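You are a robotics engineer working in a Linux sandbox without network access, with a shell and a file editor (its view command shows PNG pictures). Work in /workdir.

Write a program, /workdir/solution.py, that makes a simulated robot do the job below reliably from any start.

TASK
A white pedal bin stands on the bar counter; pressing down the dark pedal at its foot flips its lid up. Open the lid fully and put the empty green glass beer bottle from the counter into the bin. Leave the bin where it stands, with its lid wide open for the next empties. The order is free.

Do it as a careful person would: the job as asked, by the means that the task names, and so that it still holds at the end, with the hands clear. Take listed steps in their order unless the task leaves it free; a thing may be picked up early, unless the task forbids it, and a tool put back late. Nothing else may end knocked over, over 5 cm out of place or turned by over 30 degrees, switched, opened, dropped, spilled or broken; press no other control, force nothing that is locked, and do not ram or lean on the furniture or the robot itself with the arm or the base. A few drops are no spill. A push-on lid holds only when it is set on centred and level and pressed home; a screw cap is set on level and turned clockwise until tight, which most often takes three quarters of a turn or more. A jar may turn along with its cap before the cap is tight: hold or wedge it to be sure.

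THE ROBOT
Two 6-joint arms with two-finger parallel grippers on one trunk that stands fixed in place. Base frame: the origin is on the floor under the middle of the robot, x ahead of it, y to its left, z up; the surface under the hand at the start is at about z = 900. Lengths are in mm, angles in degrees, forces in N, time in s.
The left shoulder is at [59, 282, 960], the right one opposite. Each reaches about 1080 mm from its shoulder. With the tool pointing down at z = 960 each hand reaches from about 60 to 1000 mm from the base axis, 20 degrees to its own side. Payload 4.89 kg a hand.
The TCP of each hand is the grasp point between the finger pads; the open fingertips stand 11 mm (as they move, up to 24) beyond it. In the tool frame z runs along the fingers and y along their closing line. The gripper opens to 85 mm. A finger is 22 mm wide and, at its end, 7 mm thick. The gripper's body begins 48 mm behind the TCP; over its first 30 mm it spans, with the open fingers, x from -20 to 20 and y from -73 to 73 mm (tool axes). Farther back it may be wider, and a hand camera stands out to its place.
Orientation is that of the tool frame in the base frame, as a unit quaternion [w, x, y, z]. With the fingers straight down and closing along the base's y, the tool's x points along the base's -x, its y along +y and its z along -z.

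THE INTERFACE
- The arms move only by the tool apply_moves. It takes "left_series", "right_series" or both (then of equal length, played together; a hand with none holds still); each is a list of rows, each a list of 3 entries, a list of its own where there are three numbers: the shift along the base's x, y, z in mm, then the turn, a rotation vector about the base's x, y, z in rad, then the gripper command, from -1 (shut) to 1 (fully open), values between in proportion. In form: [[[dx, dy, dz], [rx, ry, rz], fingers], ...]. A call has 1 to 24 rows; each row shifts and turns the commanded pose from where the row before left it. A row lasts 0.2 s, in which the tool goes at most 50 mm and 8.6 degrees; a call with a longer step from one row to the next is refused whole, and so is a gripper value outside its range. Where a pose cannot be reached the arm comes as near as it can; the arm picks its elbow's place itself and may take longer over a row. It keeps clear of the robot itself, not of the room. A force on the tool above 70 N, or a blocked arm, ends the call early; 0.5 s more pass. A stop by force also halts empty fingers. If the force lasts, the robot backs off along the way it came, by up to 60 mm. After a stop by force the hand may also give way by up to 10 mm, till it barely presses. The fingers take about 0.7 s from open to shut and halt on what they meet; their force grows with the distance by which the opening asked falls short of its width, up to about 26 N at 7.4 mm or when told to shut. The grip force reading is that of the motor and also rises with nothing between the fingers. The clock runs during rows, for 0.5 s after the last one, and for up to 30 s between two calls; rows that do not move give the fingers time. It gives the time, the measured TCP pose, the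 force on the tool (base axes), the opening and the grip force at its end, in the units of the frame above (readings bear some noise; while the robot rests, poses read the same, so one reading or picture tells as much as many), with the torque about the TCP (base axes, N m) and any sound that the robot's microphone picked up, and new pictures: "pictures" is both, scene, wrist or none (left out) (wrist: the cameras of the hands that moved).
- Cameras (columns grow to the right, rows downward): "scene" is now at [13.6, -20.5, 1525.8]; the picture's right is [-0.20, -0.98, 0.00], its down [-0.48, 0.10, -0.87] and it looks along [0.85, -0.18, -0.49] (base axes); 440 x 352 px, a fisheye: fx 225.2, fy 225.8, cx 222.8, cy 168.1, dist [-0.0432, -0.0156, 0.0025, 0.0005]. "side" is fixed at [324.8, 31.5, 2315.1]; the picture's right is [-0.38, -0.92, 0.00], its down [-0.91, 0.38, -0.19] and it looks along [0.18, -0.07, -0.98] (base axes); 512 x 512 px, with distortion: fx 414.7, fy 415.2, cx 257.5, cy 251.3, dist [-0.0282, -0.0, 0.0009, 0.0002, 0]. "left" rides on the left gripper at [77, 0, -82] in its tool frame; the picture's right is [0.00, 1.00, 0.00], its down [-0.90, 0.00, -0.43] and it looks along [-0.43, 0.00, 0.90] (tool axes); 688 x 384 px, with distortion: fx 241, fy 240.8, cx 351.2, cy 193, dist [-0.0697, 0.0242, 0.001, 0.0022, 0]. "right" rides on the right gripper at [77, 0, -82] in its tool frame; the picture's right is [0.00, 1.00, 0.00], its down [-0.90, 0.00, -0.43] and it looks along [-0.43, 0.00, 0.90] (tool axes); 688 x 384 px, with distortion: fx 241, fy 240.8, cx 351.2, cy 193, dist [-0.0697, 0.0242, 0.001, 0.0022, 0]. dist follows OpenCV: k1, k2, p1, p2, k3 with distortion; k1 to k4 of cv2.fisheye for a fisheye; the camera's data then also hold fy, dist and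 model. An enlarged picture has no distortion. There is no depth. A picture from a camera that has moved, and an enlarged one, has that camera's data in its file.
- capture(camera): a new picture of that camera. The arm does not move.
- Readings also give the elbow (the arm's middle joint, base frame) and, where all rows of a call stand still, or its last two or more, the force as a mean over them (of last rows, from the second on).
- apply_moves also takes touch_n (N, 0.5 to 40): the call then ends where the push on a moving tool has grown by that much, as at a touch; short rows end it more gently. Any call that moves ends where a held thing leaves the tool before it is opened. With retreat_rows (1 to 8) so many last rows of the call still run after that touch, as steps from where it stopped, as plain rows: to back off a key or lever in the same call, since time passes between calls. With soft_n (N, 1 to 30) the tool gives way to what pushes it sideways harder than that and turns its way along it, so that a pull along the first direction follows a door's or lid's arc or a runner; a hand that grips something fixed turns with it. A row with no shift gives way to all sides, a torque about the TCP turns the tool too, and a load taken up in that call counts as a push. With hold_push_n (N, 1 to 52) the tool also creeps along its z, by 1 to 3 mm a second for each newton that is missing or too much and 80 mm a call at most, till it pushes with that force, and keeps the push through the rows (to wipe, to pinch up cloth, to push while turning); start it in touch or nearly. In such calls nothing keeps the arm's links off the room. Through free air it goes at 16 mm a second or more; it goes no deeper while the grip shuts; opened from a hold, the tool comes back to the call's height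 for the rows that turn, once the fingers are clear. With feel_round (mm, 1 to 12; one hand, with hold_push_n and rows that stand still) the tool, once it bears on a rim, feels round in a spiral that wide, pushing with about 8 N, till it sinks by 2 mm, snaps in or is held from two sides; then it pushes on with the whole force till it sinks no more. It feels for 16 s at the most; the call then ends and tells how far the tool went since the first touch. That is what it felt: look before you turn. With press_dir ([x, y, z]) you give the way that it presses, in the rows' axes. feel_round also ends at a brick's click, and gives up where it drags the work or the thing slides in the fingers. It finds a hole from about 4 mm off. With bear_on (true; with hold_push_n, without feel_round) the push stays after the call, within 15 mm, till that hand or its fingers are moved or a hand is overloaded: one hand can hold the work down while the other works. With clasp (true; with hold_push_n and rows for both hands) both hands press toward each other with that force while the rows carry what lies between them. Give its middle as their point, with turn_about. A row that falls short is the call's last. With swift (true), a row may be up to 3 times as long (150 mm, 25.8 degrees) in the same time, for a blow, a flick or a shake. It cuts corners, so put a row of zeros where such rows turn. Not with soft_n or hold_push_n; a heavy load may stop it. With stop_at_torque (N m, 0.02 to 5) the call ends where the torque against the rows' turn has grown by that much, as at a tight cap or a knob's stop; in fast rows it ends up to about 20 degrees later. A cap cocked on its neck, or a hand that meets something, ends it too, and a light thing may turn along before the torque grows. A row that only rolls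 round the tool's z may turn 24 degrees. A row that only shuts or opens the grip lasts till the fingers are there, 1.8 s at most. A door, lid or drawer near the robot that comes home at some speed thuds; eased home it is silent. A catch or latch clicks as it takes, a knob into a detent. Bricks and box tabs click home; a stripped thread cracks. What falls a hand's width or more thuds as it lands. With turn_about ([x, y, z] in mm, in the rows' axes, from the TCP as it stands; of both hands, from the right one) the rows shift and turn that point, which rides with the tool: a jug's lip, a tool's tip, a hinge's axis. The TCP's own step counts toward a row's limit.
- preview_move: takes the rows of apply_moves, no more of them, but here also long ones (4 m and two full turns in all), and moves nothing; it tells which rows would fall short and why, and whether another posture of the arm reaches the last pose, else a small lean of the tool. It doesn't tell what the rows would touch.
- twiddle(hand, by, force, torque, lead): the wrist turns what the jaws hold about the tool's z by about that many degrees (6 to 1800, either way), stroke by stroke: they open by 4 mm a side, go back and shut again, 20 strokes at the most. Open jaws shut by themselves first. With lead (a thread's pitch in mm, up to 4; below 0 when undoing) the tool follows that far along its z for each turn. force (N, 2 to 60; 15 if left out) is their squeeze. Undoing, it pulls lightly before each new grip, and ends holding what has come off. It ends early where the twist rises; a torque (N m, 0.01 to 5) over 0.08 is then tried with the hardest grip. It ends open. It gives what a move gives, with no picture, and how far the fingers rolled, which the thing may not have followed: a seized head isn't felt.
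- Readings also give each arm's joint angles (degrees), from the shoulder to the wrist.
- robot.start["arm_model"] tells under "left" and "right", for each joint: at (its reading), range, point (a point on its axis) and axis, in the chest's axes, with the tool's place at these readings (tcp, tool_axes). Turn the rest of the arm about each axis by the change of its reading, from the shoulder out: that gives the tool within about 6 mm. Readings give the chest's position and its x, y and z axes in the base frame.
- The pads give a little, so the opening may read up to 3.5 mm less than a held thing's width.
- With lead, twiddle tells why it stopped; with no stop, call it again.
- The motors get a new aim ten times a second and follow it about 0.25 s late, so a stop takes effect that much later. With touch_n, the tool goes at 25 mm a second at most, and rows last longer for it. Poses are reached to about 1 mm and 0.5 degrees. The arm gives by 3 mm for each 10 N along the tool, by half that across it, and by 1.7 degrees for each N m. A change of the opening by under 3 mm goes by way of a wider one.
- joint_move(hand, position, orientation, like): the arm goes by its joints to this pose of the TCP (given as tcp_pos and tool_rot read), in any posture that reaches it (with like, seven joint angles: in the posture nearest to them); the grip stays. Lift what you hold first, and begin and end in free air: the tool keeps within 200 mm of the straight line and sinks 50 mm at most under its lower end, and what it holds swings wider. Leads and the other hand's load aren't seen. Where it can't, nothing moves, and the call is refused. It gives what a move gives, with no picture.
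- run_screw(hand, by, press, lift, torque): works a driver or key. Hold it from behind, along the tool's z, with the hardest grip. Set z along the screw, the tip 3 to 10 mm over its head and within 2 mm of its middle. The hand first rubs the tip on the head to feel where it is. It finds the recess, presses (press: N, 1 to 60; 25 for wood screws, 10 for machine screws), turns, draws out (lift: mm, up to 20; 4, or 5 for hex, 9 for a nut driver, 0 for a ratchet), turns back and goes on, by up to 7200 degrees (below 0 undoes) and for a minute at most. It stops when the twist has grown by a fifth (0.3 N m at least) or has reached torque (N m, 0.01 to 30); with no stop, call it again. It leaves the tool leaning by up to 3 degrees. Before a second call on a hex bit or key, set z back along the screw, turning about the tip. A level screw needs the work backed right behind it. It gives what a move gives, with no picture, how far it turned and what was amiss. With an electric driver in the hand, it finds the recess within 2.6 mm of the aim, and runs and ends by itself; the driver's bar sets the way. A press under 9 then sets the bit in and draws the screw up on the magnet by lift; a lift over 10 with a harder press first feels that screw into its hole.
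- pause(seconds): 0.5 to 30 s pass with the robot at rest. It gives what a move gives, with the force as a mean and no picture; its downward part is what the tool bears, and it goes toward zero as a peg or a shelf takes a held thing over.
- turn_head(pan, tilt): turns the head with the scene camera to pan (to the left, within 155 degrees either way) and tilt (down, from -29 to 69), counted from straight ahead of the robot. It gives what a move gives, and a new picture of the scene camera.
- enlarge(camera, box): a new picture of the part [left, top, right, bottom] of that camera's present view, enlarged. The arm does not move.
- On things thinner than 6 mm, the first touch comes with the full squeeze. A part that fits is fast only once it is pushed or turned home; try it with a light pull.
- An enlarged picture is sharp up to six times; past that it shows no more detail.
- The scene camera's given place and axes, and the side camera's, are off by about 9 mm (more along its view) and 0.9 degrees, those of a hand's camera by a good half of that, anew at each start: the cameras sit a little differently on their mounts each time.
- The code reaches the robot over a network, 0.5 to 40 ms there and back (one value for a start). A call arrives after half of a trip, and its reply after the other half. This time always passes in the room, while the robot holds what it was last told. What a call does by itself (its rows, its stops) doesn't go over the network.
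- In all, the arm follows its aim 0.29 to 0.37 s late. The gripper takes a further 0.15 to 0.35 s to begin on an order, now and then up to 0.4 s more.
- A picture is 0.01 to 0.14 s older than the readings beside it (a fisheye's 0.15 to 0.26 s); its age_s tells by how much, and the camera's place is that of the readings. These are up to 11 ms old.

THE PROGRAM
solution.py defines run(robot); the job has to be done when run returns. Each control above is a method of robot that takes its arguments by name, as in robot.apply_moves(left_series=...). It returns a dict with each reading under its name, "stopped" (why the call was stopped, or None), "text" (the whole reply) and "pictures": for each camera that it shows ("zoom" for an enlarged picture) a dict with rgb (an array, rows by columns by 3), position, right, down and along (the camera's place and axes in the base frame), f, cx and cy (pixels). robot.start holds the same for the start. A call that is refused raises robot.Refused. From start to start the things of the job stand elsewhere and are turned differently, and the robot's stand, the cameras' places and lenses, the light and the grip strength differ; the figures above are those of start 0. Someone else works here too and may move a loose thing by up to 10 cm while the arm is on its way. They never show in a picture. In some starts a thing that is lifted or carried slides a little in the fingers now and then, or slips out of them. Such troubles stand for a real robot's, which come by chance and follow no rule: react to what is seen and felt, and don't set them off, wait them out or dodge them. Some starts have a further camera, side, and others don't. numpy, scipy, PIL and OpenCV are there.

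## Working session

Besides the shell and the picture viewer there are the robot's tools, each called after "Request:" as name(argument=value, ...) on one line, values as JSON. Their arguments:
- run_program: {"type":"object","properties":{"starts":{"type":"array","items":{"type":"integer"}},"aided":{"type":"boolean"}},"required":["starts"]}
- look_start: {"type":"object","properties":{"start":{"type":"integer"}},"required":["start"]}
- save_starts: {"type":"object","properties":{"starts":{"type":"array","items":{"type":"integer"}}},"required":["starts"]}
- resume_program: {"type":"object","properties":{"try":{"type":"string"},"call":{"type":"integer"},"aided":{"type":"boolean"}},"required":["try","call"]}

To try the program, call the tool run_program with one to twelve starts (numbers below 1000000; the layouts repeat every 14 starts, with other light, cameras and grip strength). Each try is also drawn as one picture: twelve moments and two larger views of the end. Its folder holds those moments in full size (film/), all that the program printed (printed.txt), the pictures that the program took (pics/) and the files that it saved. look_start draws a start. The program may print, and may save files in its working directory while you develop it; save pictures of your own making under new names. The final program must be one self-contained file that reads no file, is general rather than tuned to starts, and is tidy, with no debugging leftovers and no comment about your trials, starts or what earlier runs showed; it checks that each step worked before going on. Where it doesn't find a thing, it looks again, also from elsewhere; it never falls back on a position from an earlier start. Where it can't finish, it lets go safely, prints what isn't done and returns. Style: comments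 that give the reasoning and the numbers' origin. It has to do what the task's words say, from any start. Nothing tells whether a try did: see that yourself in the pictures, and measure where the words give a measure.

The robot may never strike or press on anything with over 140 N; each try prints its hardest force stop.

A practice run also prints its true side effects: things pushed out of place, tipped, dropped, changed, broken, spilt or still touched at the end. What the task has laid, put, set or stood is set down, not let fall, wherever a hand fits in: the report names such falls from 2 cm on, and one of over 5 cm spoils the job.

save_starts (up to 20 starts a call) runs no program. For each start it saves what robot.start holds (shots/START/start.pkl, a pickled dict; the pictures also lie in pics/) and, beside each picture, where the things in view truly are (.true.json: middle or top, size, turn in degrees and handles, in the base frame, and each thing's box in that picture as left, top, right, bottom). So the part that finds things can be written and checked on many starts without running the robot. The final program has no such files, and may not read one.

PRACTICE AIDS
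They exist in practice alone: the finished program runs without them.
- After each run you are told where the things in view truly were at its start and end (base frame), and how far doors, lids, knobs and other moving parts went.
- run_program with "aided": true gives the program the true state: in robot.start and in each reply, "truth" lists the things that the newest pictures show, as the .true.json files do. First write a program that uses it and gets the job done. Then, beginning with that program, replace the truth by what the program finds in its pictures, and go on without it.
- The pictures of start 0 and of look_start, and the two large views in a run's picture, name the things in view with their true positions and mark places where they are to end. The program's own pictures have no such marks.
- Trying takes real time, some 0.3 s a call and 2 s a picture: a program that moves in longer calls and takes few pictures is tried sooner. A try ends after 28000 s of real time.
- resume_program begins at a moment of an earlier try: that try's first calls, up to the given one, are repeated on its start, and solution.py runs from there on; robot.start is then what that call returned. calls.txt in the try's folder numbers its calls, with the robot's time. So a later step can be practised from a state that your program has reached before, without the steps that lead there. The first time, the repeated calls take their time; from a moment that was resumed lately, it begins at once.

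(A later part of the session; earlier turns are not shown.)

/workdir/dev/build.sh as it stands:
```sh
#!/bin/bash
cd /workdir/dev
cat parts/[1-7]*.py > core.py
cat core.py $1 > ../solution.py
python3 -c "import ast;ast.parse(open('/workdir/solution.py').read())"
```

```bash
cd /workdir/dev; cat parts/65_eyes.py parts/70_job.py
```

```text
# ---------------------------------------------------------------- looking

# Where the hands look from: the TCP, and the tool's azimuth, tilt and roll. These places are over the
# lamp's height and all round the counter's middle. Each hand's last one is also where it waits, out of
# the other's way and of the lid's swing.
LOOKOUTS = {'left': [((665, 200, 1405), (-80, 42, 70)), ((520, 270, 1400), (-70, 22, 70)),
                     ((410, 310, 1455), (-72, 14, -100))],
            'right': [((330, -130, 1450), (-29, 20, 45)), ((530, -400, 1410), (120, 10, -10)),
                      ((325, -295, 1480), (89, 13, 0))]}
# For a closer search: the near, right, left and far parts of the counter.
SEARCH_SPOTS = [(320, -100), (550, -400), (400, 250), (780, -330)]
# Chance edges give a contour a score of up to about 0.2 over a round of pictures and 0.4 in a single
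# one; where a thing really is, it gets about twice that. A thing found this far off has been moved.
SEEN, SEEN_ONCE, MOVED = 0.3, 0.45, 10.0


class Eyes(Body):
    """Keeps the room up to date from the hands' cameras."""

    def __init__(self, robot):
        super().__init__(robot)
        self.mount = dict.fromkeys(HANDS, (np.zeros(3), np.zeros(3)))

    def view(self, hand):
        return View(self.call('capture', camera=hand)['pictures'][hand], hand).aim(*self.mount[hand])

    def retire(self, hand):
        """Go to this hand's waiting place."""
        pos, angles = LOOKOUTS[hand][-1]
        self.go(hand, np.array(pos, float), tool_axes(*angles))
        self.trail[hand].clear()

    def look_round(self, hands=HANDS, scatter=0.0):
        """Pictures from those of the hands' lookouts that are clear, or from places scattered about them."""
        views = []
        for hand in hands:
            for pos, angles in LOOKOUTS[hand][:-1]:
                pos = pos + scatter * self.rng.uniform((-1, -1, 0), 1)
                rot = tool_axes(*angles + scatter * self.rng.uniform(-0.2, 0.2, 3))
                if self.arm(hand).clearance_along([pos], rot[None])[0] > 12:
                    self.go(hand, pos, rot)
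                    views.append(self.view(hand))
            self.retire(hand)
            views.append(self.view(hand))
        return views

    def look_at(self, target, wish, distance):
        """Pictures of a point, by whichever hand gets the best sight of it: one, or none."""
        poses = [(*pose, hand) for hand in HANDS for pose in view_poses(self.arm(hand), target, wish, distance, self.rng)[:1]]
        if not poses:
            return []
        _, tcp, rot, hand = max(poses, key=lambda pose: pose[0])
        self.go(hand, tcp, rot)
        view = self.view(hand)
        self.retire(hand)
        return [view]

    def calibrate(self, views):
        """Find how the cameras really sit: their places by the fingers, their turns by the bin."""
        shifts = {hand: find_mount([view for view in views if view.hand == hand]) for hand in HANDS}
        base, score = find_bin([view.aim(shifts[view.hand], np.zeros(3)) for view in views], MIDDLE, ANYWHERE)
        if score < SEEN:
            raise Stuck('the bin is not in sight')
        turns = find_turns(views, base)
        self.mount = {hand: (shifts[hand], turns[hand]) for hand in HANDS}
        for view in views:
            view.aim(*self.mount[view.hand])

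    def survey(self, scatter):
        """Look round and find the bin, its lid and its tall neighbours; gives the pictures."""
        views = self.look_round(scatter=scatter)
        if self.room.bin is None:
            self.calibrate(views)
        base, score = find_bin(views, MIDDLE, ANYWHERE)
        if score < SEEN:
            raise Stuck('the bin is not in sight')
        room = replace(self.room, bin=base)
        # The pedal may be hidden behind the bin, and then only the lid and its hinge show.
        room.facing, score = find_facing(views, room)
        if score < SEEN / 2:
            raise Stuck('the pedal is not in sight')
        # The lamp is screwed down; the napkins are loose.
        if room.lamp is None:
            lamp, score = find_lamp(views, room)
            room.lamp = lamp if score > SEEN else None
        napkins, score = find_napkins(views, room)
        room.napkins = napkins if score > SEEN else room.napkins
        angle, score = find_lid(views, room)
        room.lid = (angle,) if score > 0.7 * SEEN else ANY_LID
        self.room = room
        if room.lid == ANY_LID:
            raise Stuck('the lid cannot be made out')
        return views

    def locate_bottle(self, views):
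        """Whether the bottle stands on the counter; in doubt, the hands look closer and then elsewhere."""
        for k, spot in enumerate([None, None, *SEARCH_SPOTS, ()]):
            self.room.bottle, score = find_bottle(views, self.room, MIDDLE, ANYWHERE)
            if score > SEEN:
                return True
            if spot != ():
                target = (self.room.bottle if spot is None else on_counter(spot)) + 120 * UP
                views = views + self.look_at(target, heading(90 * k - 45) - 1.3 * UP, 400)
        self.room.bottle = None
        return False

    def locate_binned_bottle(self, views):
        """Whether the bottle stands on the floor of the bin."""
        floor = self.room.bin + (BIN_FLOOR - COUNTER) * UP
        base, score = find_bottle(views, None, floor, 88, 4) if views else (None, 0)
        if score > SEEN_ONCE - 0.05:
            self.room.bottle = base
        return score > SEEN_ONCE - 0.05

    def check_places(self):
        """Before a contact: make sure that nobody has moved the bin or the bottle by the 10 cm that they may."""
        room, views = self.room, [self.view(hand) for hand in HANDS]
        base, score = find_bin(views, room.bin, 110)
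        if score > SEEN_ONCE and np.linalg.norm(base - room.bin) > MOVED:
            room.bin = base
            raise Stuck('the bin has been moved')
        if room.bottle is not None and room.bottle[2] < BIN_FLOOR - 10:
            base, score = find_bottle(views, room, room.bottle, 110)
            if score > SEEN_ONCE and np.linalg.norm(base - room.bottle) > MOVED:
                room.bottle = base
                raise Stuck('the bottle has been moved')

    def see_raised_lid(self, hand):
        """The lid's angle while the pedal is down, as this hand sees it."""
        angle, score = find_lid([self.view(hand)], self.room)
        if score < SEEN_ONCE:
            angle, score = find_lid(self.look_round([hand]), self.room)
        if score < 0.7 * SEEN:
            raise Stuck('the lid cannot be made out')
        # One picture tells the angle only to about 4 degrees.
        return LID_BY_PEDAL if abs(angle - LID_BY_PEDAL) < 5 else angle


# ---------------------------------------------------------------- the job

class Job(Eyes):
    def __init__(self, robot):
        super().__init__(robot)
        self.binned = False              # the bottle has been seen in the bin
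        self.bin_moved = np.zeros(3)     # by the robot's own pushes
        self.taken_at = None             # the pose in which the hand gripped the bottle
        self.presses = self.regrips = self.returns = 0

    # ------------------------------------------------------------ the bin

    def push_bin(self, shift):
        """Slide the bin a little way with the fingertips."""
        if np.linalg.norm(self.bin_moved + shift) > MOST_SHIFT:
            raise Stuck('the bin would have to leave its place')
        plans = [(*pose, hand) for hand in HANDS for pose in push_poses(self.arm(hand, opening=0), shift, self.rng)[:2]]
        way = unit(shift)
        for _, tcp, rot, hand in sorted(plans, key=lambda plan: -plan[0]):
            goal = joints_for(hand, tcp - PUSH_OFF * way, rot)
            if self.plan(self.arm(hand, opening=0), self.joints(hand), goal) is not None:
                break
        else:
            raise Stuck('neither hand can reach the side of the bin')
        self.fingers(hand, 0)
        self.go(hand, tcp - PUSH_OFF * way, rot)
        self.check_places()
        if not self.slide(hand, tcp + 20 * way, 2, touch_n=2):
            raise Stuck('the bin is not where it was seen')
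        # It slides with about 10 N, under which the arm gives by 2 mm; twice that force means it is blocked.
        start = self.pose(hand)[0]
        self.shift(hand, shift + 2 * way, 2, touch_n=18)
        moved = (self.pose(hand)[0] - start) * [1, 1, 0]
        self.room.bin, self.bin_moved = self.room.bin + moved, self.bin_moved + moved
        if self.binned:
            self.room.bottle = self.room.bottle + moved
        self.slide(hand, tcp - PUSH_OFF * way, 8)
        self.retire(hand)
        self.fingers(hand, 85)

    def shift_for_lid(self):
        """Where the lamp's shade hangs in the way of the lid: the least shift of the bin that frees it."""
        # Lid and shade are known to about 2 mm; each time that the lid did not come up, more room is asked.
        margin = 2 + 4 * self.presses
        if self.room.to_lamp(self.room.lid_edge(*SWING)).min() < margin:
            return shift_near(self.room, np.zeros(3), SWING, margin + 4)
        return None

    def shift_for_hand(self):
        """Where the bin stands too far off for a hand to get down into it: the small shift that helps most."""
        def room_after(shift):
            return max((plan[0] for plan in self.carries(replace(self.room, bin=self.room.bin + shift))), default=0)

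        now = room_after(0)
        if now > 9:
            return None
        shifts = [shift_near(self.room, 28 * heading(a), self.room.lid, 5) for a in range(90, 271, 30)]
        gains = [(room_after(shift), shift) for shift in shifts if np.linalg.norm(self.bin_moved + shift) < MOST_SHIFT]
        after, shift = max(gains, key=lambda gain: gain[0], default=(0, None))
        return shift if after > now + 2 else None

    def shift_home(self):
        """The shift that puts the bin back, as far as the lamp leaves room for its open lid."""
        if self.returns < 2 and np.linalg.norm(self.bin_moved) > 6:
            shift = shift_near(self.room, -self.bin_moved, [LID_OPEN], 5)
            if np.linalg.norm(self.bin_moved) - np.linalg.norm(self.bin_moved + shift) > 4:
                return shift
        return None

    # ------------------------------------------------------------ the lid

    def plan_opening(self):
        """Which hand presses the pedal and how, so that the other one can reach the lid meanwhile."""
        raised, plans = replace(self.room, lid=(LID_BY_PEDAL,)), []
        for hand in HANDS:
            for score, tcp, rot in pedal_poses(self.arm(hand, opening=0), self.rng)[:3]:
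                pressing = arm_balls(hand, joints_for(hand, tcp - PEDAL_TRAVEL * UP, rot), hand_balls(0))
                pusher = self.arm(OTHER[hand], room=raised, opening=0, other=pressing)
                plans += [(score + 2 * min(score, lid_score), pusher, hand, tcp, rot, spot, lid_rot)
                          for lid_score, spot, lid_rot in lid_poses(pusher, LID_BY_PEDAL, self.rng)[:2]]
        for _, pusher, hand, tcp, rot, spot, lid_rot in sorted(plans, key=lambda plan: -plan[0])[:5]:
            ready = raised.on_lid(LID_BY_PEDAL, *spot, -LID_OFF) - FINGERTIP * lid_rot[:, 2]
            if self.plan(pusher, self.joints(pusher.hand), joints_for(pusher.hand, ready, lid_rot)) is not None:
                return hand, tcp, rot
        raise Stuck('the hands cannot reach the pedal and the lid together')

    def press_pedal(self, hand, tcp):
        """Feel for the pedal and push it down to its stop."""
        if self.slide(hand, tcp + 10 * UP, 8, touch_n=3) or not self.slide(hand, tcp - 14 * UP, 2, touch_n=3):
            raise Stuck('the pedal is not where it was seen')
        self.room.lid, self.room.pedal_top = ANY_LID[:3], PEDAL_TOP - PEDAL_TRAVEL
        self.presses += 1
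        self.shift(hand, -(PEDAL_TRAVEL - 4) * UP, 2, touch_n=30)
        # Near the end of its travel the pedal takes 7 N; twice that means it is on its stop.
        for _ in range(8):
            if self.lift_on(hand) > 14:
                break
            self.shift(hand, -2 * UP, 1)

    def ease_lid_over(self, hand):
        """Follow the lid's arc with a fingertip, from where the pedal leaves it to its stop."""
        def tip_at(angle, above):
            return self.room.on_lid(angle, *spot, above) - FINGERTIP * rot[:, 2]

        arm, start = self.arm(hand), self.room.lid[0]
        for _, spot, rot in lid_poses(arm, start, self.rng):
            if self.plan(arm, self.joints(hand), joints_for(hand, tip_at(start, -LID_OFF), rot)) is not None:
                break
        else:
            raise Stuck('the free hand cannot reach the lid')
        self.go(hand, tip_at(start, -LID_OFF), rot)
        arc = np.vstack([tip_at(start, -LID_OFF), tip_at(np.linspace(start, LID_OPEN + 9, 12), -6)])
        # The lid yields to about 1 N until it is on its stop.
        self.trace(hand, arc, [rot] * len(arc), 3, touch_n=3)
        reached = LID_OPEN + 9 - np.degrees(np.linalg.norm(self.pose(hand)[0] - arc[-1]) / spot[0])
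        back = np.vstack([tip_at(np.linspace(min(reached, LID_OPEN), start, 6), -12), arc[0]])
        self.trace(hand, back, [rot] * len(back), 12)
        self.room.lid = (start, LID_OPEN)

    def open_lid(self):
        """The pedal lifts the lid to 68 degrees, from where it would fall shut again; so, while one
        hand keeps the pedal down, the other tips the lid on over its dead point to its stop."""
        presser, tcp, rot = self.plan_opening()
        pusher = OTHER[presser]
        self.fingers(presser, 0)
        self.go(presser, tcp + HOVER * UP, rot)
        self.check_places()
        self.press_pedal(presser, tcp)
        self.room.lid = (self.see_raised_lid(pusher),)
        # A pedal that lands on something flat lifts the lid less, but still far enough for a finger.
        if self.room.lid[0] < 40:
            raise Stuck('the pedal did not lift the lid')
        self.fingers(pusher, 0)
        self.ease_lid_over(pusher)
        self.retire(pusher)
        self.slide(presser, tcp + HOVER * UP, 5)
        self.room.lid, self.room.pedal_top = (0, LID_OPEN), PEDAL_TOP
        self.retire(presser)
        for hand in HANDS:
            self.fingers(hand, 85)

    # ------------------------------------------------------------ the bottle

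    def carries(self, room):
        """For each hand and slant of the grip that can do both: the ways to take the bottle and to stand it in the bin."""
        plans = []
        for hand in HANDS:
            for slant in SLANTS:
                picks = pick_poses(self.arm(hand, room=room, opening=85), slant)
                carrying = self.arm(hand, room=replace(room, bottle=None), opening=30, held=held_at(slant))
                places = picks and place_poses(carrying, self.joints(hand), self.rng)
                if places:
                    plans.append((min(picks[0][0], places[0][0]) - 0.05 * abs(slant), carrying, picks, places))
        return sorted(plans, key=lambda plan: -plan[0])

    def plan_pick(self):
        """Which hand takes the bottle and how, so that it can also stand it in the bin."""
        for _, carrying, picks, places in self.carries(self.room):
            hand, (_, goal, goal_rot) = carrying.hand, places[0]
            goal = joints_for(hand, goal + SET_DOWN * UP, goal_rot)
            # Of the roomy ways to take it, that one is best which has the least turning to do.
            roomy = [(tcp, rot) for score, tcp, rot in picks if score >= min(picks[0][0], 35)]
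            tcp, rot = min(roomy, key=lambda pose: np.abs((joints_for(hand, *pose) - goal) * LEVER).sum())
            if self.plan(carrying, joints_for(hand, tcp + LIFT * UP, rot), goal) is not None:
                return hand, rot
        raise Stuck('neither hand can bring the bottle into the bin')

    def confirm_bottle(self, hand, least):
        """The place of the bottle as the hand sees it from close by, provided that it is still there."""
        views = [self.view(hand)]
        base, score = find_bottle(views, self.room, self.room.bottle, 9, 3)
        if score < least or np.linalg.norm(base - self.room.bottle) > MOVED:
            self.room.bottle = find_bottle(views, self.room, self.room.bottle, 110, 4)[0]
            raise Stuck('the bottle is not where it was seen')
        return base

    def take_bottle(self, hand, rot):
        """Grip the bottle by the neck and lift it; tells whether it has kept its place in the fingers."""
        self.go(hand, self.room.bottle + NECK_GRIP * UP - STAND_OFF * rot[:, 2], rot)
        self.room.bottle = self.confirm_bottle(hand, SEEN_ONCE)
        if self.slide(hand, self.room.bottle + NECK_GRIP * UP, 8, touch_n=3):
            raise Stuck('the hand met something on its way to the bottle')
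        # Between the fingers, part of it is out of the picture.
        self.confirm_bottle(hand, SEEN_ONCE / 2)
        self.fingers(hand, 0)
        gripped = self.width(hand)
        if not 24 < gripped < 33:       # the neck is 28 across
            self.fingers(hand, 85)
            raise Stuck('the fingers did not shut on the neck')
        self.taken_at = tcp, rot = self.pose(hand)
        self.held[hand], self.room.bottle = (-NECK_GRIP * rot[2], rot[2]), None
        self.shift(hand, LIFT * UP, 8)
        # The neck tapers, so the fingers close by about 1 mm for each 10 that it slides down.
        return self.width(hand) > gripped - 0.9

    def set_down(self, hand, tcp, opening):
        """Lower the bottle until its weight is off the hand, and let go. `tcp` is where that is if it has not slid."""
        hanging = self.lift_on(hand)
        self.slide(hand, tcp - 10 * UP, 2, touch_n=2.5)
        # After a touch the hand gives way, and the bottle, which weighs 2.1 N, may hang again.
        while self.lift_on(hand) < hanging + 1.3:
            if self.pose(hand)[0][2] < tcp[2] - 9:
                raise Stuck('nothing bears the bottle where it was to stand')
            self.shift(hand, -UP, 1)
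        if self.pose(hand)[0][2] > tcp[2] + PLAY + 3:
            raise Stuck('the bottle has caught on something')
        self.room.bottle = tcp + self.pose(hand)[1] @ self.held[hand][0]
        self.held[hand] = None
        self.fingers(hand, opening)

    def stand_again(self, hand):
        """Put the bottle back where it was taken."""
        tcp, rot = self.taken_at
        self.go(hand, tcp + LIFT * UP, rot)
        self.slide(hand, tcp + SET_DOWN * UP, 8, touch_n=2.5)
        self.set_down(hand, tcp, 85)
        self.shift(hand, -STAND_OFF * rot[:, 2], 8, touch_n=4)

    def bin_bottle(self):
        """Take the bottle and stand it on the floor of the bin."""
        hand, rot = self.plan_pick()
        # A bottle that has slid while it was lifted has little hold left: it is put down and gripped anew.
        while not self.take_bottle(hand, rot) and self.regrips < 3:
            self.regrips += 1
            self.stand_again(hand)
        base, score = find_bin([self.view(OTHER[hand])], self.room.bin, 110)
        if score > SEEN_ONCE and np.linalg.norm(base - self.room.bin) > MOVED:
            self.room.bin = base
            raise Stuck('the bin has been moved')
        places = place_poses(self.arm(hand), self.joints(hand), self.rng)
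        if not places:
            raise Stuck('the hand does not fit into the bin')
        _, tcp, rot = places[0]
        self.go(hand, tcp + SET_DOWN * UP, rot)
        self.set_down(hand, tcp, RELEASE)
        if self.slide(hand, tcp + SET_DOWN * UP, 5, touch_n=4):
            raise Stuck('the hand met something on its way out of the bin')
        self.binned = self.locate_binned_bottle([self.view(hand)])
        self.retire(hand)
        self.fingers(hand, 85)

    # ------------------------------------------------------------ the whole

    def lid_is_open(self):
        """The pictures tell the lid's angle to 2 or 3 degrees."""
        return min(self.room.lid) > LID_OPEN - 5

    def find_the_bottle(self, views):
        """Where it was last put into the bin, it is looked for there first."""
        def in_bin():
            return self.lid_is_open() and self.locate_binned_bottle(self.look_at(self.room.bin + 228 * UP, -UP, 280))

        was_put = self.room.bottle is not None and self.room.bottle[2] > BIN_FLOOR - 10
        if was_put and in_bin():
            self.binned = True
        elif not self.locate_bottle(views):
            self.binned = not was_put and in_bin()
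            if not self.binned:
                raise Stuck('the bottle is not in sight')

    def next_step(self, scatter):
        """Look, and do the next thing that is left to do; tells whether there was nothing."""
        views = self.survey(scatter)
        if not self.binned:
            self.find_the_bottle(views)
        if not self.lid_is_open():
            shift, step = self.shift_for_lid(), self.open_lid
        elif not self.binned:
            shift, step = self.shift_for_hand(), self.bin_bottle
        else:
            shift, step = self.shift_home(), None
            self.returns += 1
        if shift is not None:
            self.push_bin(shift)
        elif step is not None:
            step()
        return shift is None and step is None

    def recover(self):
        """Bring both hands, empty and open, back to their waiting places."""
        if self.room.pedal_top < PEDAL_TOP:
            self.room.lid, self.room.pedal_top = ANY_LID, PEDAL_TOP
        for hand in (self.moved_last, OTHER[self.moved_last]):
            self.back_off(hand)
            if self.held[hand] is not None:
                self.stand_again(hand)
            self.retire(hand)
            self.fingers(hand, 85)

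    def let_go(self):
        """As a last resort, lower a bottle that is still held onto whatever is under it."""
        for hand in HANDS:
            if self.held[hand] is not None:
                self.shift(hand, -(self.pose(hand)[0][2] - COUNTER - NECK_GRIP + 10) * UP, 4, touch_n=2.5)
                self.held[hand] = None
                self.fingers(hand, RELEASE)
                self.shift(hand, SET_DOWN * UP, 5, touch_n=4)

    def work(self):
        """Go from step to step; after a setback, get clear and look again from slightly different places."""
        for hand in HANDS:
            self.shift(hand, 150 * UP, 30)      # the hands start lower than the lid and the lamp
        setbacks, clear = 0, True
        for _ in range(24):
            try:
                if not clear:
                    self.recover()
                clear = True
                if setbacks > 7 or self.next_step(min(15 * setbacks, 45)):
                    return
            except Stuck as trouble:
                print(f'Setback: {trouble}.')
                setbacks, clear = setbacks + 1, False

    def left_undone(self):
        return [what for what, done in (('the lid is not fully open', self.lid_is_open()),
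                                        ('the bottle is not in the bin', self.binned),
                                        ('the hands are not clear', not any(self.trail.values()))) if not done]


def run(robot):
    job = Job(robot)
    try:
        job.work()
        job.let_go()
    except Stuck as trouble:
        print(f'Setback: {trouble}.')
    undone = job.left_undone()
    print('Not done: ' + '; '.join(undone) + '.' if undone else 'The bottle is in the bin, and the lid is open.')
    if np.linalg.norm(job.bin_moved) > 6:
        print(f'The bin stays {np.linalg.norm(job.bin_moved):.0f} mm from where it stood, to leave its lid room.')
```

```bash
cd /workdir/dev; cat parts/50_view.py parts/55_find.py
```

```text
# ---------------------------------------------------------------- seeing

class View:
    """A hand camera's picture, with its edges and its green."""

    def __init__(self, picture, hand):
        self.picture, self.hand, self.rgb = picture, hand, np.asarray(picture['rgb'], np.float32)
        self.aim(np.zeros(3), np.zeros(3))
        # In the logarithm, a contrast counts the same in the shade as under the lamp.
        grey = cv2.GaussianBlur(np.log(self.rgb.mean(-1) + 25), (0, 0), 0.9)
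        gx, gy = (cv2.Sobel(grey, cv2.CV_32F, *order) / 8 for order in ((1, 0), (0, 1)))
        ridge = cv2.Canny(*((4000 * g).astype(np.int16) for g in (gx, gy)), 20, 20, L2gradient=True) > 0
        # Squaring doubles the angle, so that both flanks of a thin line count alike.
        slope = gx + 1j * gy
        edges = ridge * slope ** 2 / (np.abs(slope) ** 2 + 0.015 ** 2)
        self.edges, self.blurred = np.dstack([edges.real, edges.imag]).astype(np.float32), {}
        # How yellowish green each pixel is, whatever its brightness: the colour of the bottle's lip.
        self.green = cv2.GaussianBlur(np.log(self.rgb + 25), (0, 0), 0.8) @ np.float32([-0.35, 1, -0.65])

    def aim(self, shift, turn):
        """Allow for how the camera sits on its mount: shifted, and turned (degrees) about the TCP; camera axes."""
        axes = np.array([self.picture[name] for name in ('right', 'down', 'along')], float)
        self.tcp = self.picture['position'] - CAMERA_AXES @ CAMERA_AT @ axes
        self.axes = Rotation.from_rotvec(turn @ axes, degrees=True).apply(axes)
        self.eye = self.tcp + (CAMERA_AXES @ CAMERA_AT + shift) @ self.axes
        return self

    def pixel(self, points):
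        """Column + i * row of points; NaN outside the picture."""
        p, (k1, k2, p1, p2, k3) = self.picture, np.float32(self.picture['dist'])
        x, y, z = np.tensordot(self.axes, points - self.eye, (1, -1)).astype(np.float32)
        x, y = x / np.maximum(z, 1e-3), y / np.maximum(z, 1e-3)
        r2 = np.minimum(x * x + y * y, 4)
        gain = 1 + r2 * (k1 + r2 * (k2 + r2 * k3))
        u = p['cx'] + p['f'] * (x * gain + 2 * p1 * x * y + p2 * (r2 + 2 * x * x))
        v = p['cy'] + p['fy'] * (y * gain + 2 * p2 * x * y + p1 * (r2 + 2 * y * y))
        inside = (r2 < 4) & (u > 1) & (u < self.rgb.shape[1] - 2) & (v > 1) & (v < self.rgb.shape[0] - 2)
        return np.where(inside, u + 1j * v, np.nan)

    @staticmethod
    def sample(image, pixel):
        """An image's values at pixels, with the channels first; NaN outside it."""
        flat = np.nan_to_num(np.atleast_2d(pixel), nan=-9).reshape(-1, pixel.shape[-1])
        values = cv2.remap(image, np.float32(flat.real), np.float32(flat.imag), cv2.INTER_LINEAR, borderValue=[np.nan] * 4)
        return np.moveaxis(values.reshape(*pixel.shape, -1), -1, 0)

    def match(self, points, tangents, blur):
        """For each point of a contour, from -1 to 1: how well an edge within `blur` pixels runs along it."""
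        if blur not in self.blurred:
            self.blurred[blur] = cv2.GaussianBlur(self.edges, (0, 0), blur) * np.float32(blur * np.sqrt(2 * np.pi))
        pixel = self.pixel(points)
        along = (self.pixel(points + 0.5 * tangents) - pixel) ** 2
        cos, sin = self.sample(self.blurred[blur], pixel)
        return np.clip(-(cos * along.real + sin * along.imag) / (np.abs(along) + 1e-9), -1, 1)


def outline(eye, base, axis, sides=(), rings=()):
    """Points and tangents of a round body's contour as seen from `eye`, for many bases (and axes) at once.

    sides: (height, radius) to (height, radius) in so many points; rings: height, radius and the angles
    to be taken, counted from the side that faces the eye."""
    base, axis = (v[..., None, :] for v in np.broadcast_arrays(base, axis))
    rise = dot(eye - base, axis)[..., None]
    near = eye - base - rise * axis
    distance, near = np.linalg.norm(near, axis=-1, keepdims=True), unit(near)
    aside, points, tangents = np.cross(axis, near), [], []
    for (h0, r0), (h1, r1), count in sides:
        share, slope = (np.arange(count)[:, None] + 0.5) / count, (r1 - r0) / (h1 - h0)
        h, r = h0 + share * (h1 - h0), r0 + share * (r1 - r0)
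        cos = (r + slope * (rise - h)) / np.maximum(distance, 1e-3)     # where the sight line grazes the cone
        sin = np.sqrt(np.where(np.abs(cos) < 1, 1 - cos ** 2, np.nan))
        for out in (cos * near + sin * aside, cos * near - sin * aside):
            points.append(base + h * axis + r * out)
            tangents.append(axis + slope * out)
    for h, r, angles in rings:
        cos, sin = np.cos(np.radians(angles))[:, None], np.sin(np.radians(angles))[:, None]
        points.append(base + h * axis + r * (cos * near + sin * aside))
        tangents.append(cos * aside - sin * near)
    return np.concatenate(points, -2), np.concatenate(tangents, -2)


def straight_edges(*edges):
    """Points and tangents along edges given as (start, end, count)."""
    points = [np.linspace(a, b, 2 * count + 1)[1::2] for a, b, count in edges]
    return np.vstack(points), np.vstack([[unit(np.subtract(b, a, dtype=float))] * count for a, b, count in edges])


def polish(score, start, spread, blurs=(3, 2, 1.2), count=60, rounds=3):
    """The parameters near `start` with the best score(parameters, blur), and that score.

    A random cloud is drawn ever closer round its best members, while the edges are made sharper."""
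    rng, mean, cover = np.random.default_rng(0), np.array(start, float), np.diag(np.square(spread, dtype=float))
    for blur in np.repeat(blurs, rounds):
        cloud = rng.multivariate_normal(mean, cover, count)
        best = cloud[np.argsort(-score(cloud, blur))[:count // 6]] - mean
        mean, cover = mean + best.mean(0), 0.2 * cover + 0.8 * best.T @ best / len(best)
    return mean, score(mean[None], blurs[-1])[0]


def best_fit(score, start, reach, step, blurs=(3, 2, 1.2), rivals=3):
    """The parameters within `reach` of `start` with the best score(parameters, blur), and that score.

    A few rival peaks of a coarse grid are each polished."""
    reach, step = np.atleast_1d(reach), np.atleast_1d(step)
    tried = start + np.stack(grid(*[np.arange(-r, r + s / 2, s) for r, s in zip(reach, step)]), -1)
    scores = np.concatenate([score(part, blurs[0]) for part in np.array_split(tried, len(tried) // 500 + 1)])
    peaks = []
    for _ in range(rivals):
        best = tried[np.argmax(scores)]
        scores = np.where((np.abs(tried - best) < 2.5 * step).all(1), -np.inf, scores)
        peaks.append(polish(score, best, 0.6 * step, blurs, 24 * len(step), 2))
    return max(peaks, key=lambda peak: peak[1])


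def mean_in_sight(matches):
    """The mean over the points that are in sight in each view; less, if few of them are."""
    match = np.concatenate(matches, -1)
    return np.nansum(match, -1) / (0.75 * np.isfinite(match).sum(-1) + 0.25 * match.shape[-1])


def support(views, contour, blur):
    """How well the pictures bear a contour out, from 0 to 1. `contour` maps a view to points and tangents."""
    return mean_in_sight([view.match(*contour(view), blur) for view in views])


def find_mount(views):
    """How far a hand's camera sits from its nominal place (camera axes), by where its open fingers appear."""
    edges = []      # of the two pads: 22 wide, 7 thick, 85 apart, from 26 behind the TCP to 11 beyond it
    for inner, outer in ((42.5, 49.5), (-42.5, -49.5)):
        edges += [((11, inner, -26), (11, inner, 9), 8), ((11, outer, -26), (11, outer, 9), 8),
                  ((9, inner, 11), (-9, inner, 11), 4), ((-11, inner, 9), (-11, inner, -26), 8),
                  ((11, inner, -26.5), (-11, inner, -26.5), 5), ((11, inner, 10.5), (11, outer, 10.5), 3),
                  ((11, inner, -26.5), (11, outer, -26.5), 3)]
    points, tangents = (part @ CAMERA_AXES.T for part in straight_edges(*edges))

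    def score(shift, blur):
        return support(views, lambda view: (view.tcp + (points - shift[:, None]) @ view.axes, tangents @ view.axes), blur)

    return best_fit(score, 0, (15, 15, 24), (1.5, 1.5, 3))[0]


# ---------------------------------------------------------------- finding things

# The contours below are in each thing's own sizes, with heights counted from its foot. Rings are taken
# on the side that faces the camera, on the far side, or all round.
NEAR, FAR, ROUND = np.arange(-70, 71, 10.0), np.arange(110, 251, 10.0), np.arange(0, 360, 30.0)
# The middle of the counter, and how far from it a thing is looked for: as far as the arms reach.
MIDDLE, ANYWHERE = np.array([600.0, 0.0, COUNTER]), 480


def rectangle(a, b, c, counts):
    """The edges of a rectangle, given three corners in a row and the numbers of points on its sides."""
    d = np.add(a, c) - b
    return [(a, b, counts[0]), (b, c, counts[1]), (c, d, counts[0]), (d, a, counts[1])]


def placed(contour, origin, azimuth):
    """A contour turned to many azimuths and set at as many origins."""
    axes = np.stack(np.broadcast_arrays(heading(azimuth), heading(azimuth + 90), UP), -2)
    return origin[..., None, :] + contour[0] @ axes, contour[1] @ axes


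def joined(*contours):
    return tuple(np.concatenate(parts, -2) for parts in zip(*contours))


def past_bin(room, view, contour):
    """The contour with those points blanked that the bin hides from the camera."""
    points, tangents = contour
    start, way = (points - room.bin)[..., :2], view.eye - points
    length2 = dot(way[..., :2], way[..., :2])
    nearest = -dot(start, way[..., :2]) / length2
    half_chord = np.sqrt(np.maximum(nearest ** 2 + ((BIN_R - 4) ** 2 - dot(start, start)) / length2, 0))
    hidden = (half_chord > 0) & (nearest > 0) & (points[..., 2] + (nearest - half_chord) * way[..., 2] < BIN_TOP)
    return np.where(hidden[..., None], np.nan, points), tangents


def bin_contour(view, base):
    """The white wall between its dark foot and its dark rim, which looks the same whatever the lid does."""
    return outline(view.eye, base, UP, [((25, 122.5), (330, 122.5), 14)], [(22, 122.5, NEAR), (336, 123, NEAR)])


def find_bin(views, near, reach):
    """The foot of the bin's axis, and the score."""
    def score(place, blur):
        return support(views, lambda view: bin_contour(view, on_counter(place)), blur)

    place, top = best_fit(score, near[:2], (reach, reach), (10, 10), (5, 3, 1.5))
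    return on_counter(place), top


def find_turns(views, base):
    """How each hand's camera is turned on its mount: so that all pictures agree on one place of the bin."""
    def score(x, blur):
        def contour(view):
            points, tangents = bin_contour(view, on_counter(x))
            turn = np.radians(x[:, 2:5] if view.hand == 'left' else x[:, 5:]) @ view.axes
            return points - np.cross(turn[:, None], points - view.tcp), tangents

        return support(views, contour, blur)

    # The mounts are said to be off by about half a degree, which shifts the bin by about 4 mm.
    x = polish(score, np.r_[base[:2], np.zeros(6)], [4, 4] + [0.5] * 6, count=150, rounds=6)[0]
    return {'left': x[2:5], 'right': x[5:]}


def lid_contour(room, angle):
    """The edge of the lid's underside."""
    around = np.radians(np.arange(0, 360, 8))
    ring, on = (room.on_lid(angle, BIN_R + 125.5 * np.cos(a), 125.5 * np.sin(a), 0) for a in (around, around + 0.01))
    return ring, unit(on - ring)


def find_lid(views, room):
    """The lid's angle, and the score: by the edge of the raised lid, or by the dome of the shut one."""
    def score(angle, blur):
        return support(views, lambda view: past_bin(room, view, lid_contour(room, angle)), blur)

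    (angle,), top = best_fit(score, 58, 42, 1)
    shut = support(views, lambda view: outline(view.eye, room.bin[None], UP, rings=[(370, 109, FAR)]), 1.2)[0]
    return (0.0, shut) if shut > top else (angle, top)


def find_facing(views, room):
    """The azimuth of the pedal, and the score: by the pedal, the hinge block opposite it, and the lid or its tab."""
    contour = straight_edges(*rectangle((127, -45, 44), (127, 45, 44), (175, 45, 44), (8, 6)),
                             *rectangle((-124, -33, 311), (-124, 33, 311), (-124, 33, 361), (5, 5)))
    if 0 in room.lid:
        tab = rectangle((124, -37, 353), (124, 37, 353), (146, 37, 353), (5, 3))[1:]
        contour = joined(contour, straight_edges(*tab))
    if max(room.lid) > LID_BY_PEDAL:
        contour = joined(contour, lid_contour(Room(bin=np.zeros(3)), LID_OPEN))

    def score(x, blur):
        return support(views, lambda view: past_bin(room, view, placed(contour, room.bin, x[:, 0])), blur)

    (facing,), top = best_fit(score, 0, 180, 1.5)
    return facing, top


def find_lamp(views, room):
    """The place under the lamp's shade with the azimuth from its pole to there, and the score."""
    def shade_score(place, blur):
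        below, above = (373, 38.5), (423, 14.5)
        return support(views, lambda view: outline(view.eye, on_counter(place), UP, [(below, above, 6)],
                                                   [(*below, NEAR[1::2]), (*above, ROUND[::2])]), blur)

    def stem_score(x, blur):
        foot = shade - LAMP_REACH * heading(x[:, 0])
        bend = foot + LAMP_BEND * UP
        rising = unit(shade + LAMP_HEAD * UP - bend)
        return support(views, lambda view: past_bin(room, view, joined(
            outline(view.eye, foot, UP, [((40, 6.5), (285, 6.5), 10)], [(2, 54, ROUND)]),
            outline(view.eye, bend, rising, [((15, 6.5), (140, 6.5), 12)]))), blur)

    place, top = best_fit(shade_score, MIDDLE[:2], (ANYWHERE, ANYWHERE), (7, 7), (3.5, 2, 1.2), rivals=5)
    shade = on_counter(place)
    return (shade, best_fit(stem_score, 0, 180, 1.5)[0][0]), top


def find_napkins(views, room):
    """The place and azimuth of the napkins, which stand far above the other clutter, and the score."""
    corners = [(-73, -18, 127), (73, -18, 127), (73, 18, 127), (-73, 18, 127)]
    contour = straight_edges(*rectangle(*corners[:3], (7, 2)), *[((x, y, 20), (x, y, z), 3) for x, y, z in corners])

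    def score(x, blur):
        return support(views, lambda view: past_bin(room, view, placed(contour, on_counter(x), x[:, 2])), blur)

    # They matter only within an arm's width of the pedal or the bin's wall.
    x, top = best_fit(score, (*room.bin[:2], 0), (400, 400, 85), (12, 12, 10), (3.5, 2, 1.2), rivals=8)
    return (on_counter(x), x[2]), top


def bottle_score(views, room, base, axis, blur):
    """The nearly clear glass shows by its outline and, with less weight, by the green of its lip."""
    def seen(view, sides=(), rings=()):
        contour = outline(view.eye, base, axis, sides, rings)
        return contour if room is None else past_bin(room, view, contour)

    def greener(view):
        lip, beside = (view.sample(view.green, view.pixel(seen(view, rings=[(223, r, ROUND)])[0]))[0] for r in (12.5, 23))
        return np.clip((lip - beside) / 0.06, -1, 1)

    sides = [((8, 30.5), (120, 30.5), 8), ((126, 29), (170, 15.5), 3), ((176, 14), (214, 13.5), 4)]
    rings = [(6, 30.5, NEAR[1::3]), (218, 14.3, NEAR[1::2]), (227, 12.5, ROUND), (227.5, 9.8, ROUND)]
    return 0.7 * support(views, lambda view: seen(view, sides, rings), blur) + 0.3 * mean_in_sight(list(map(greener, views)))


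def find_bottle(views, room, near, reach, step=6):
    """The base of the bottle where it stands at the height of `near`, and the score. Inside the bin, room is None."""
    def base(place):
        return on_counter(place) + (near[2] - COUNTER) * UP

    place, top = best_fit(lambda x, blur: bottle_score(views, room, base(x), UP, blur),
                          near[:2], (reach, reach), (step, step), (2.5, 1.5, 1.2), rivals=5)
    return base(place), top
```

```bash
cd /workdir/dev; ./build.sh dbg.py
```

```text
(no output)
```

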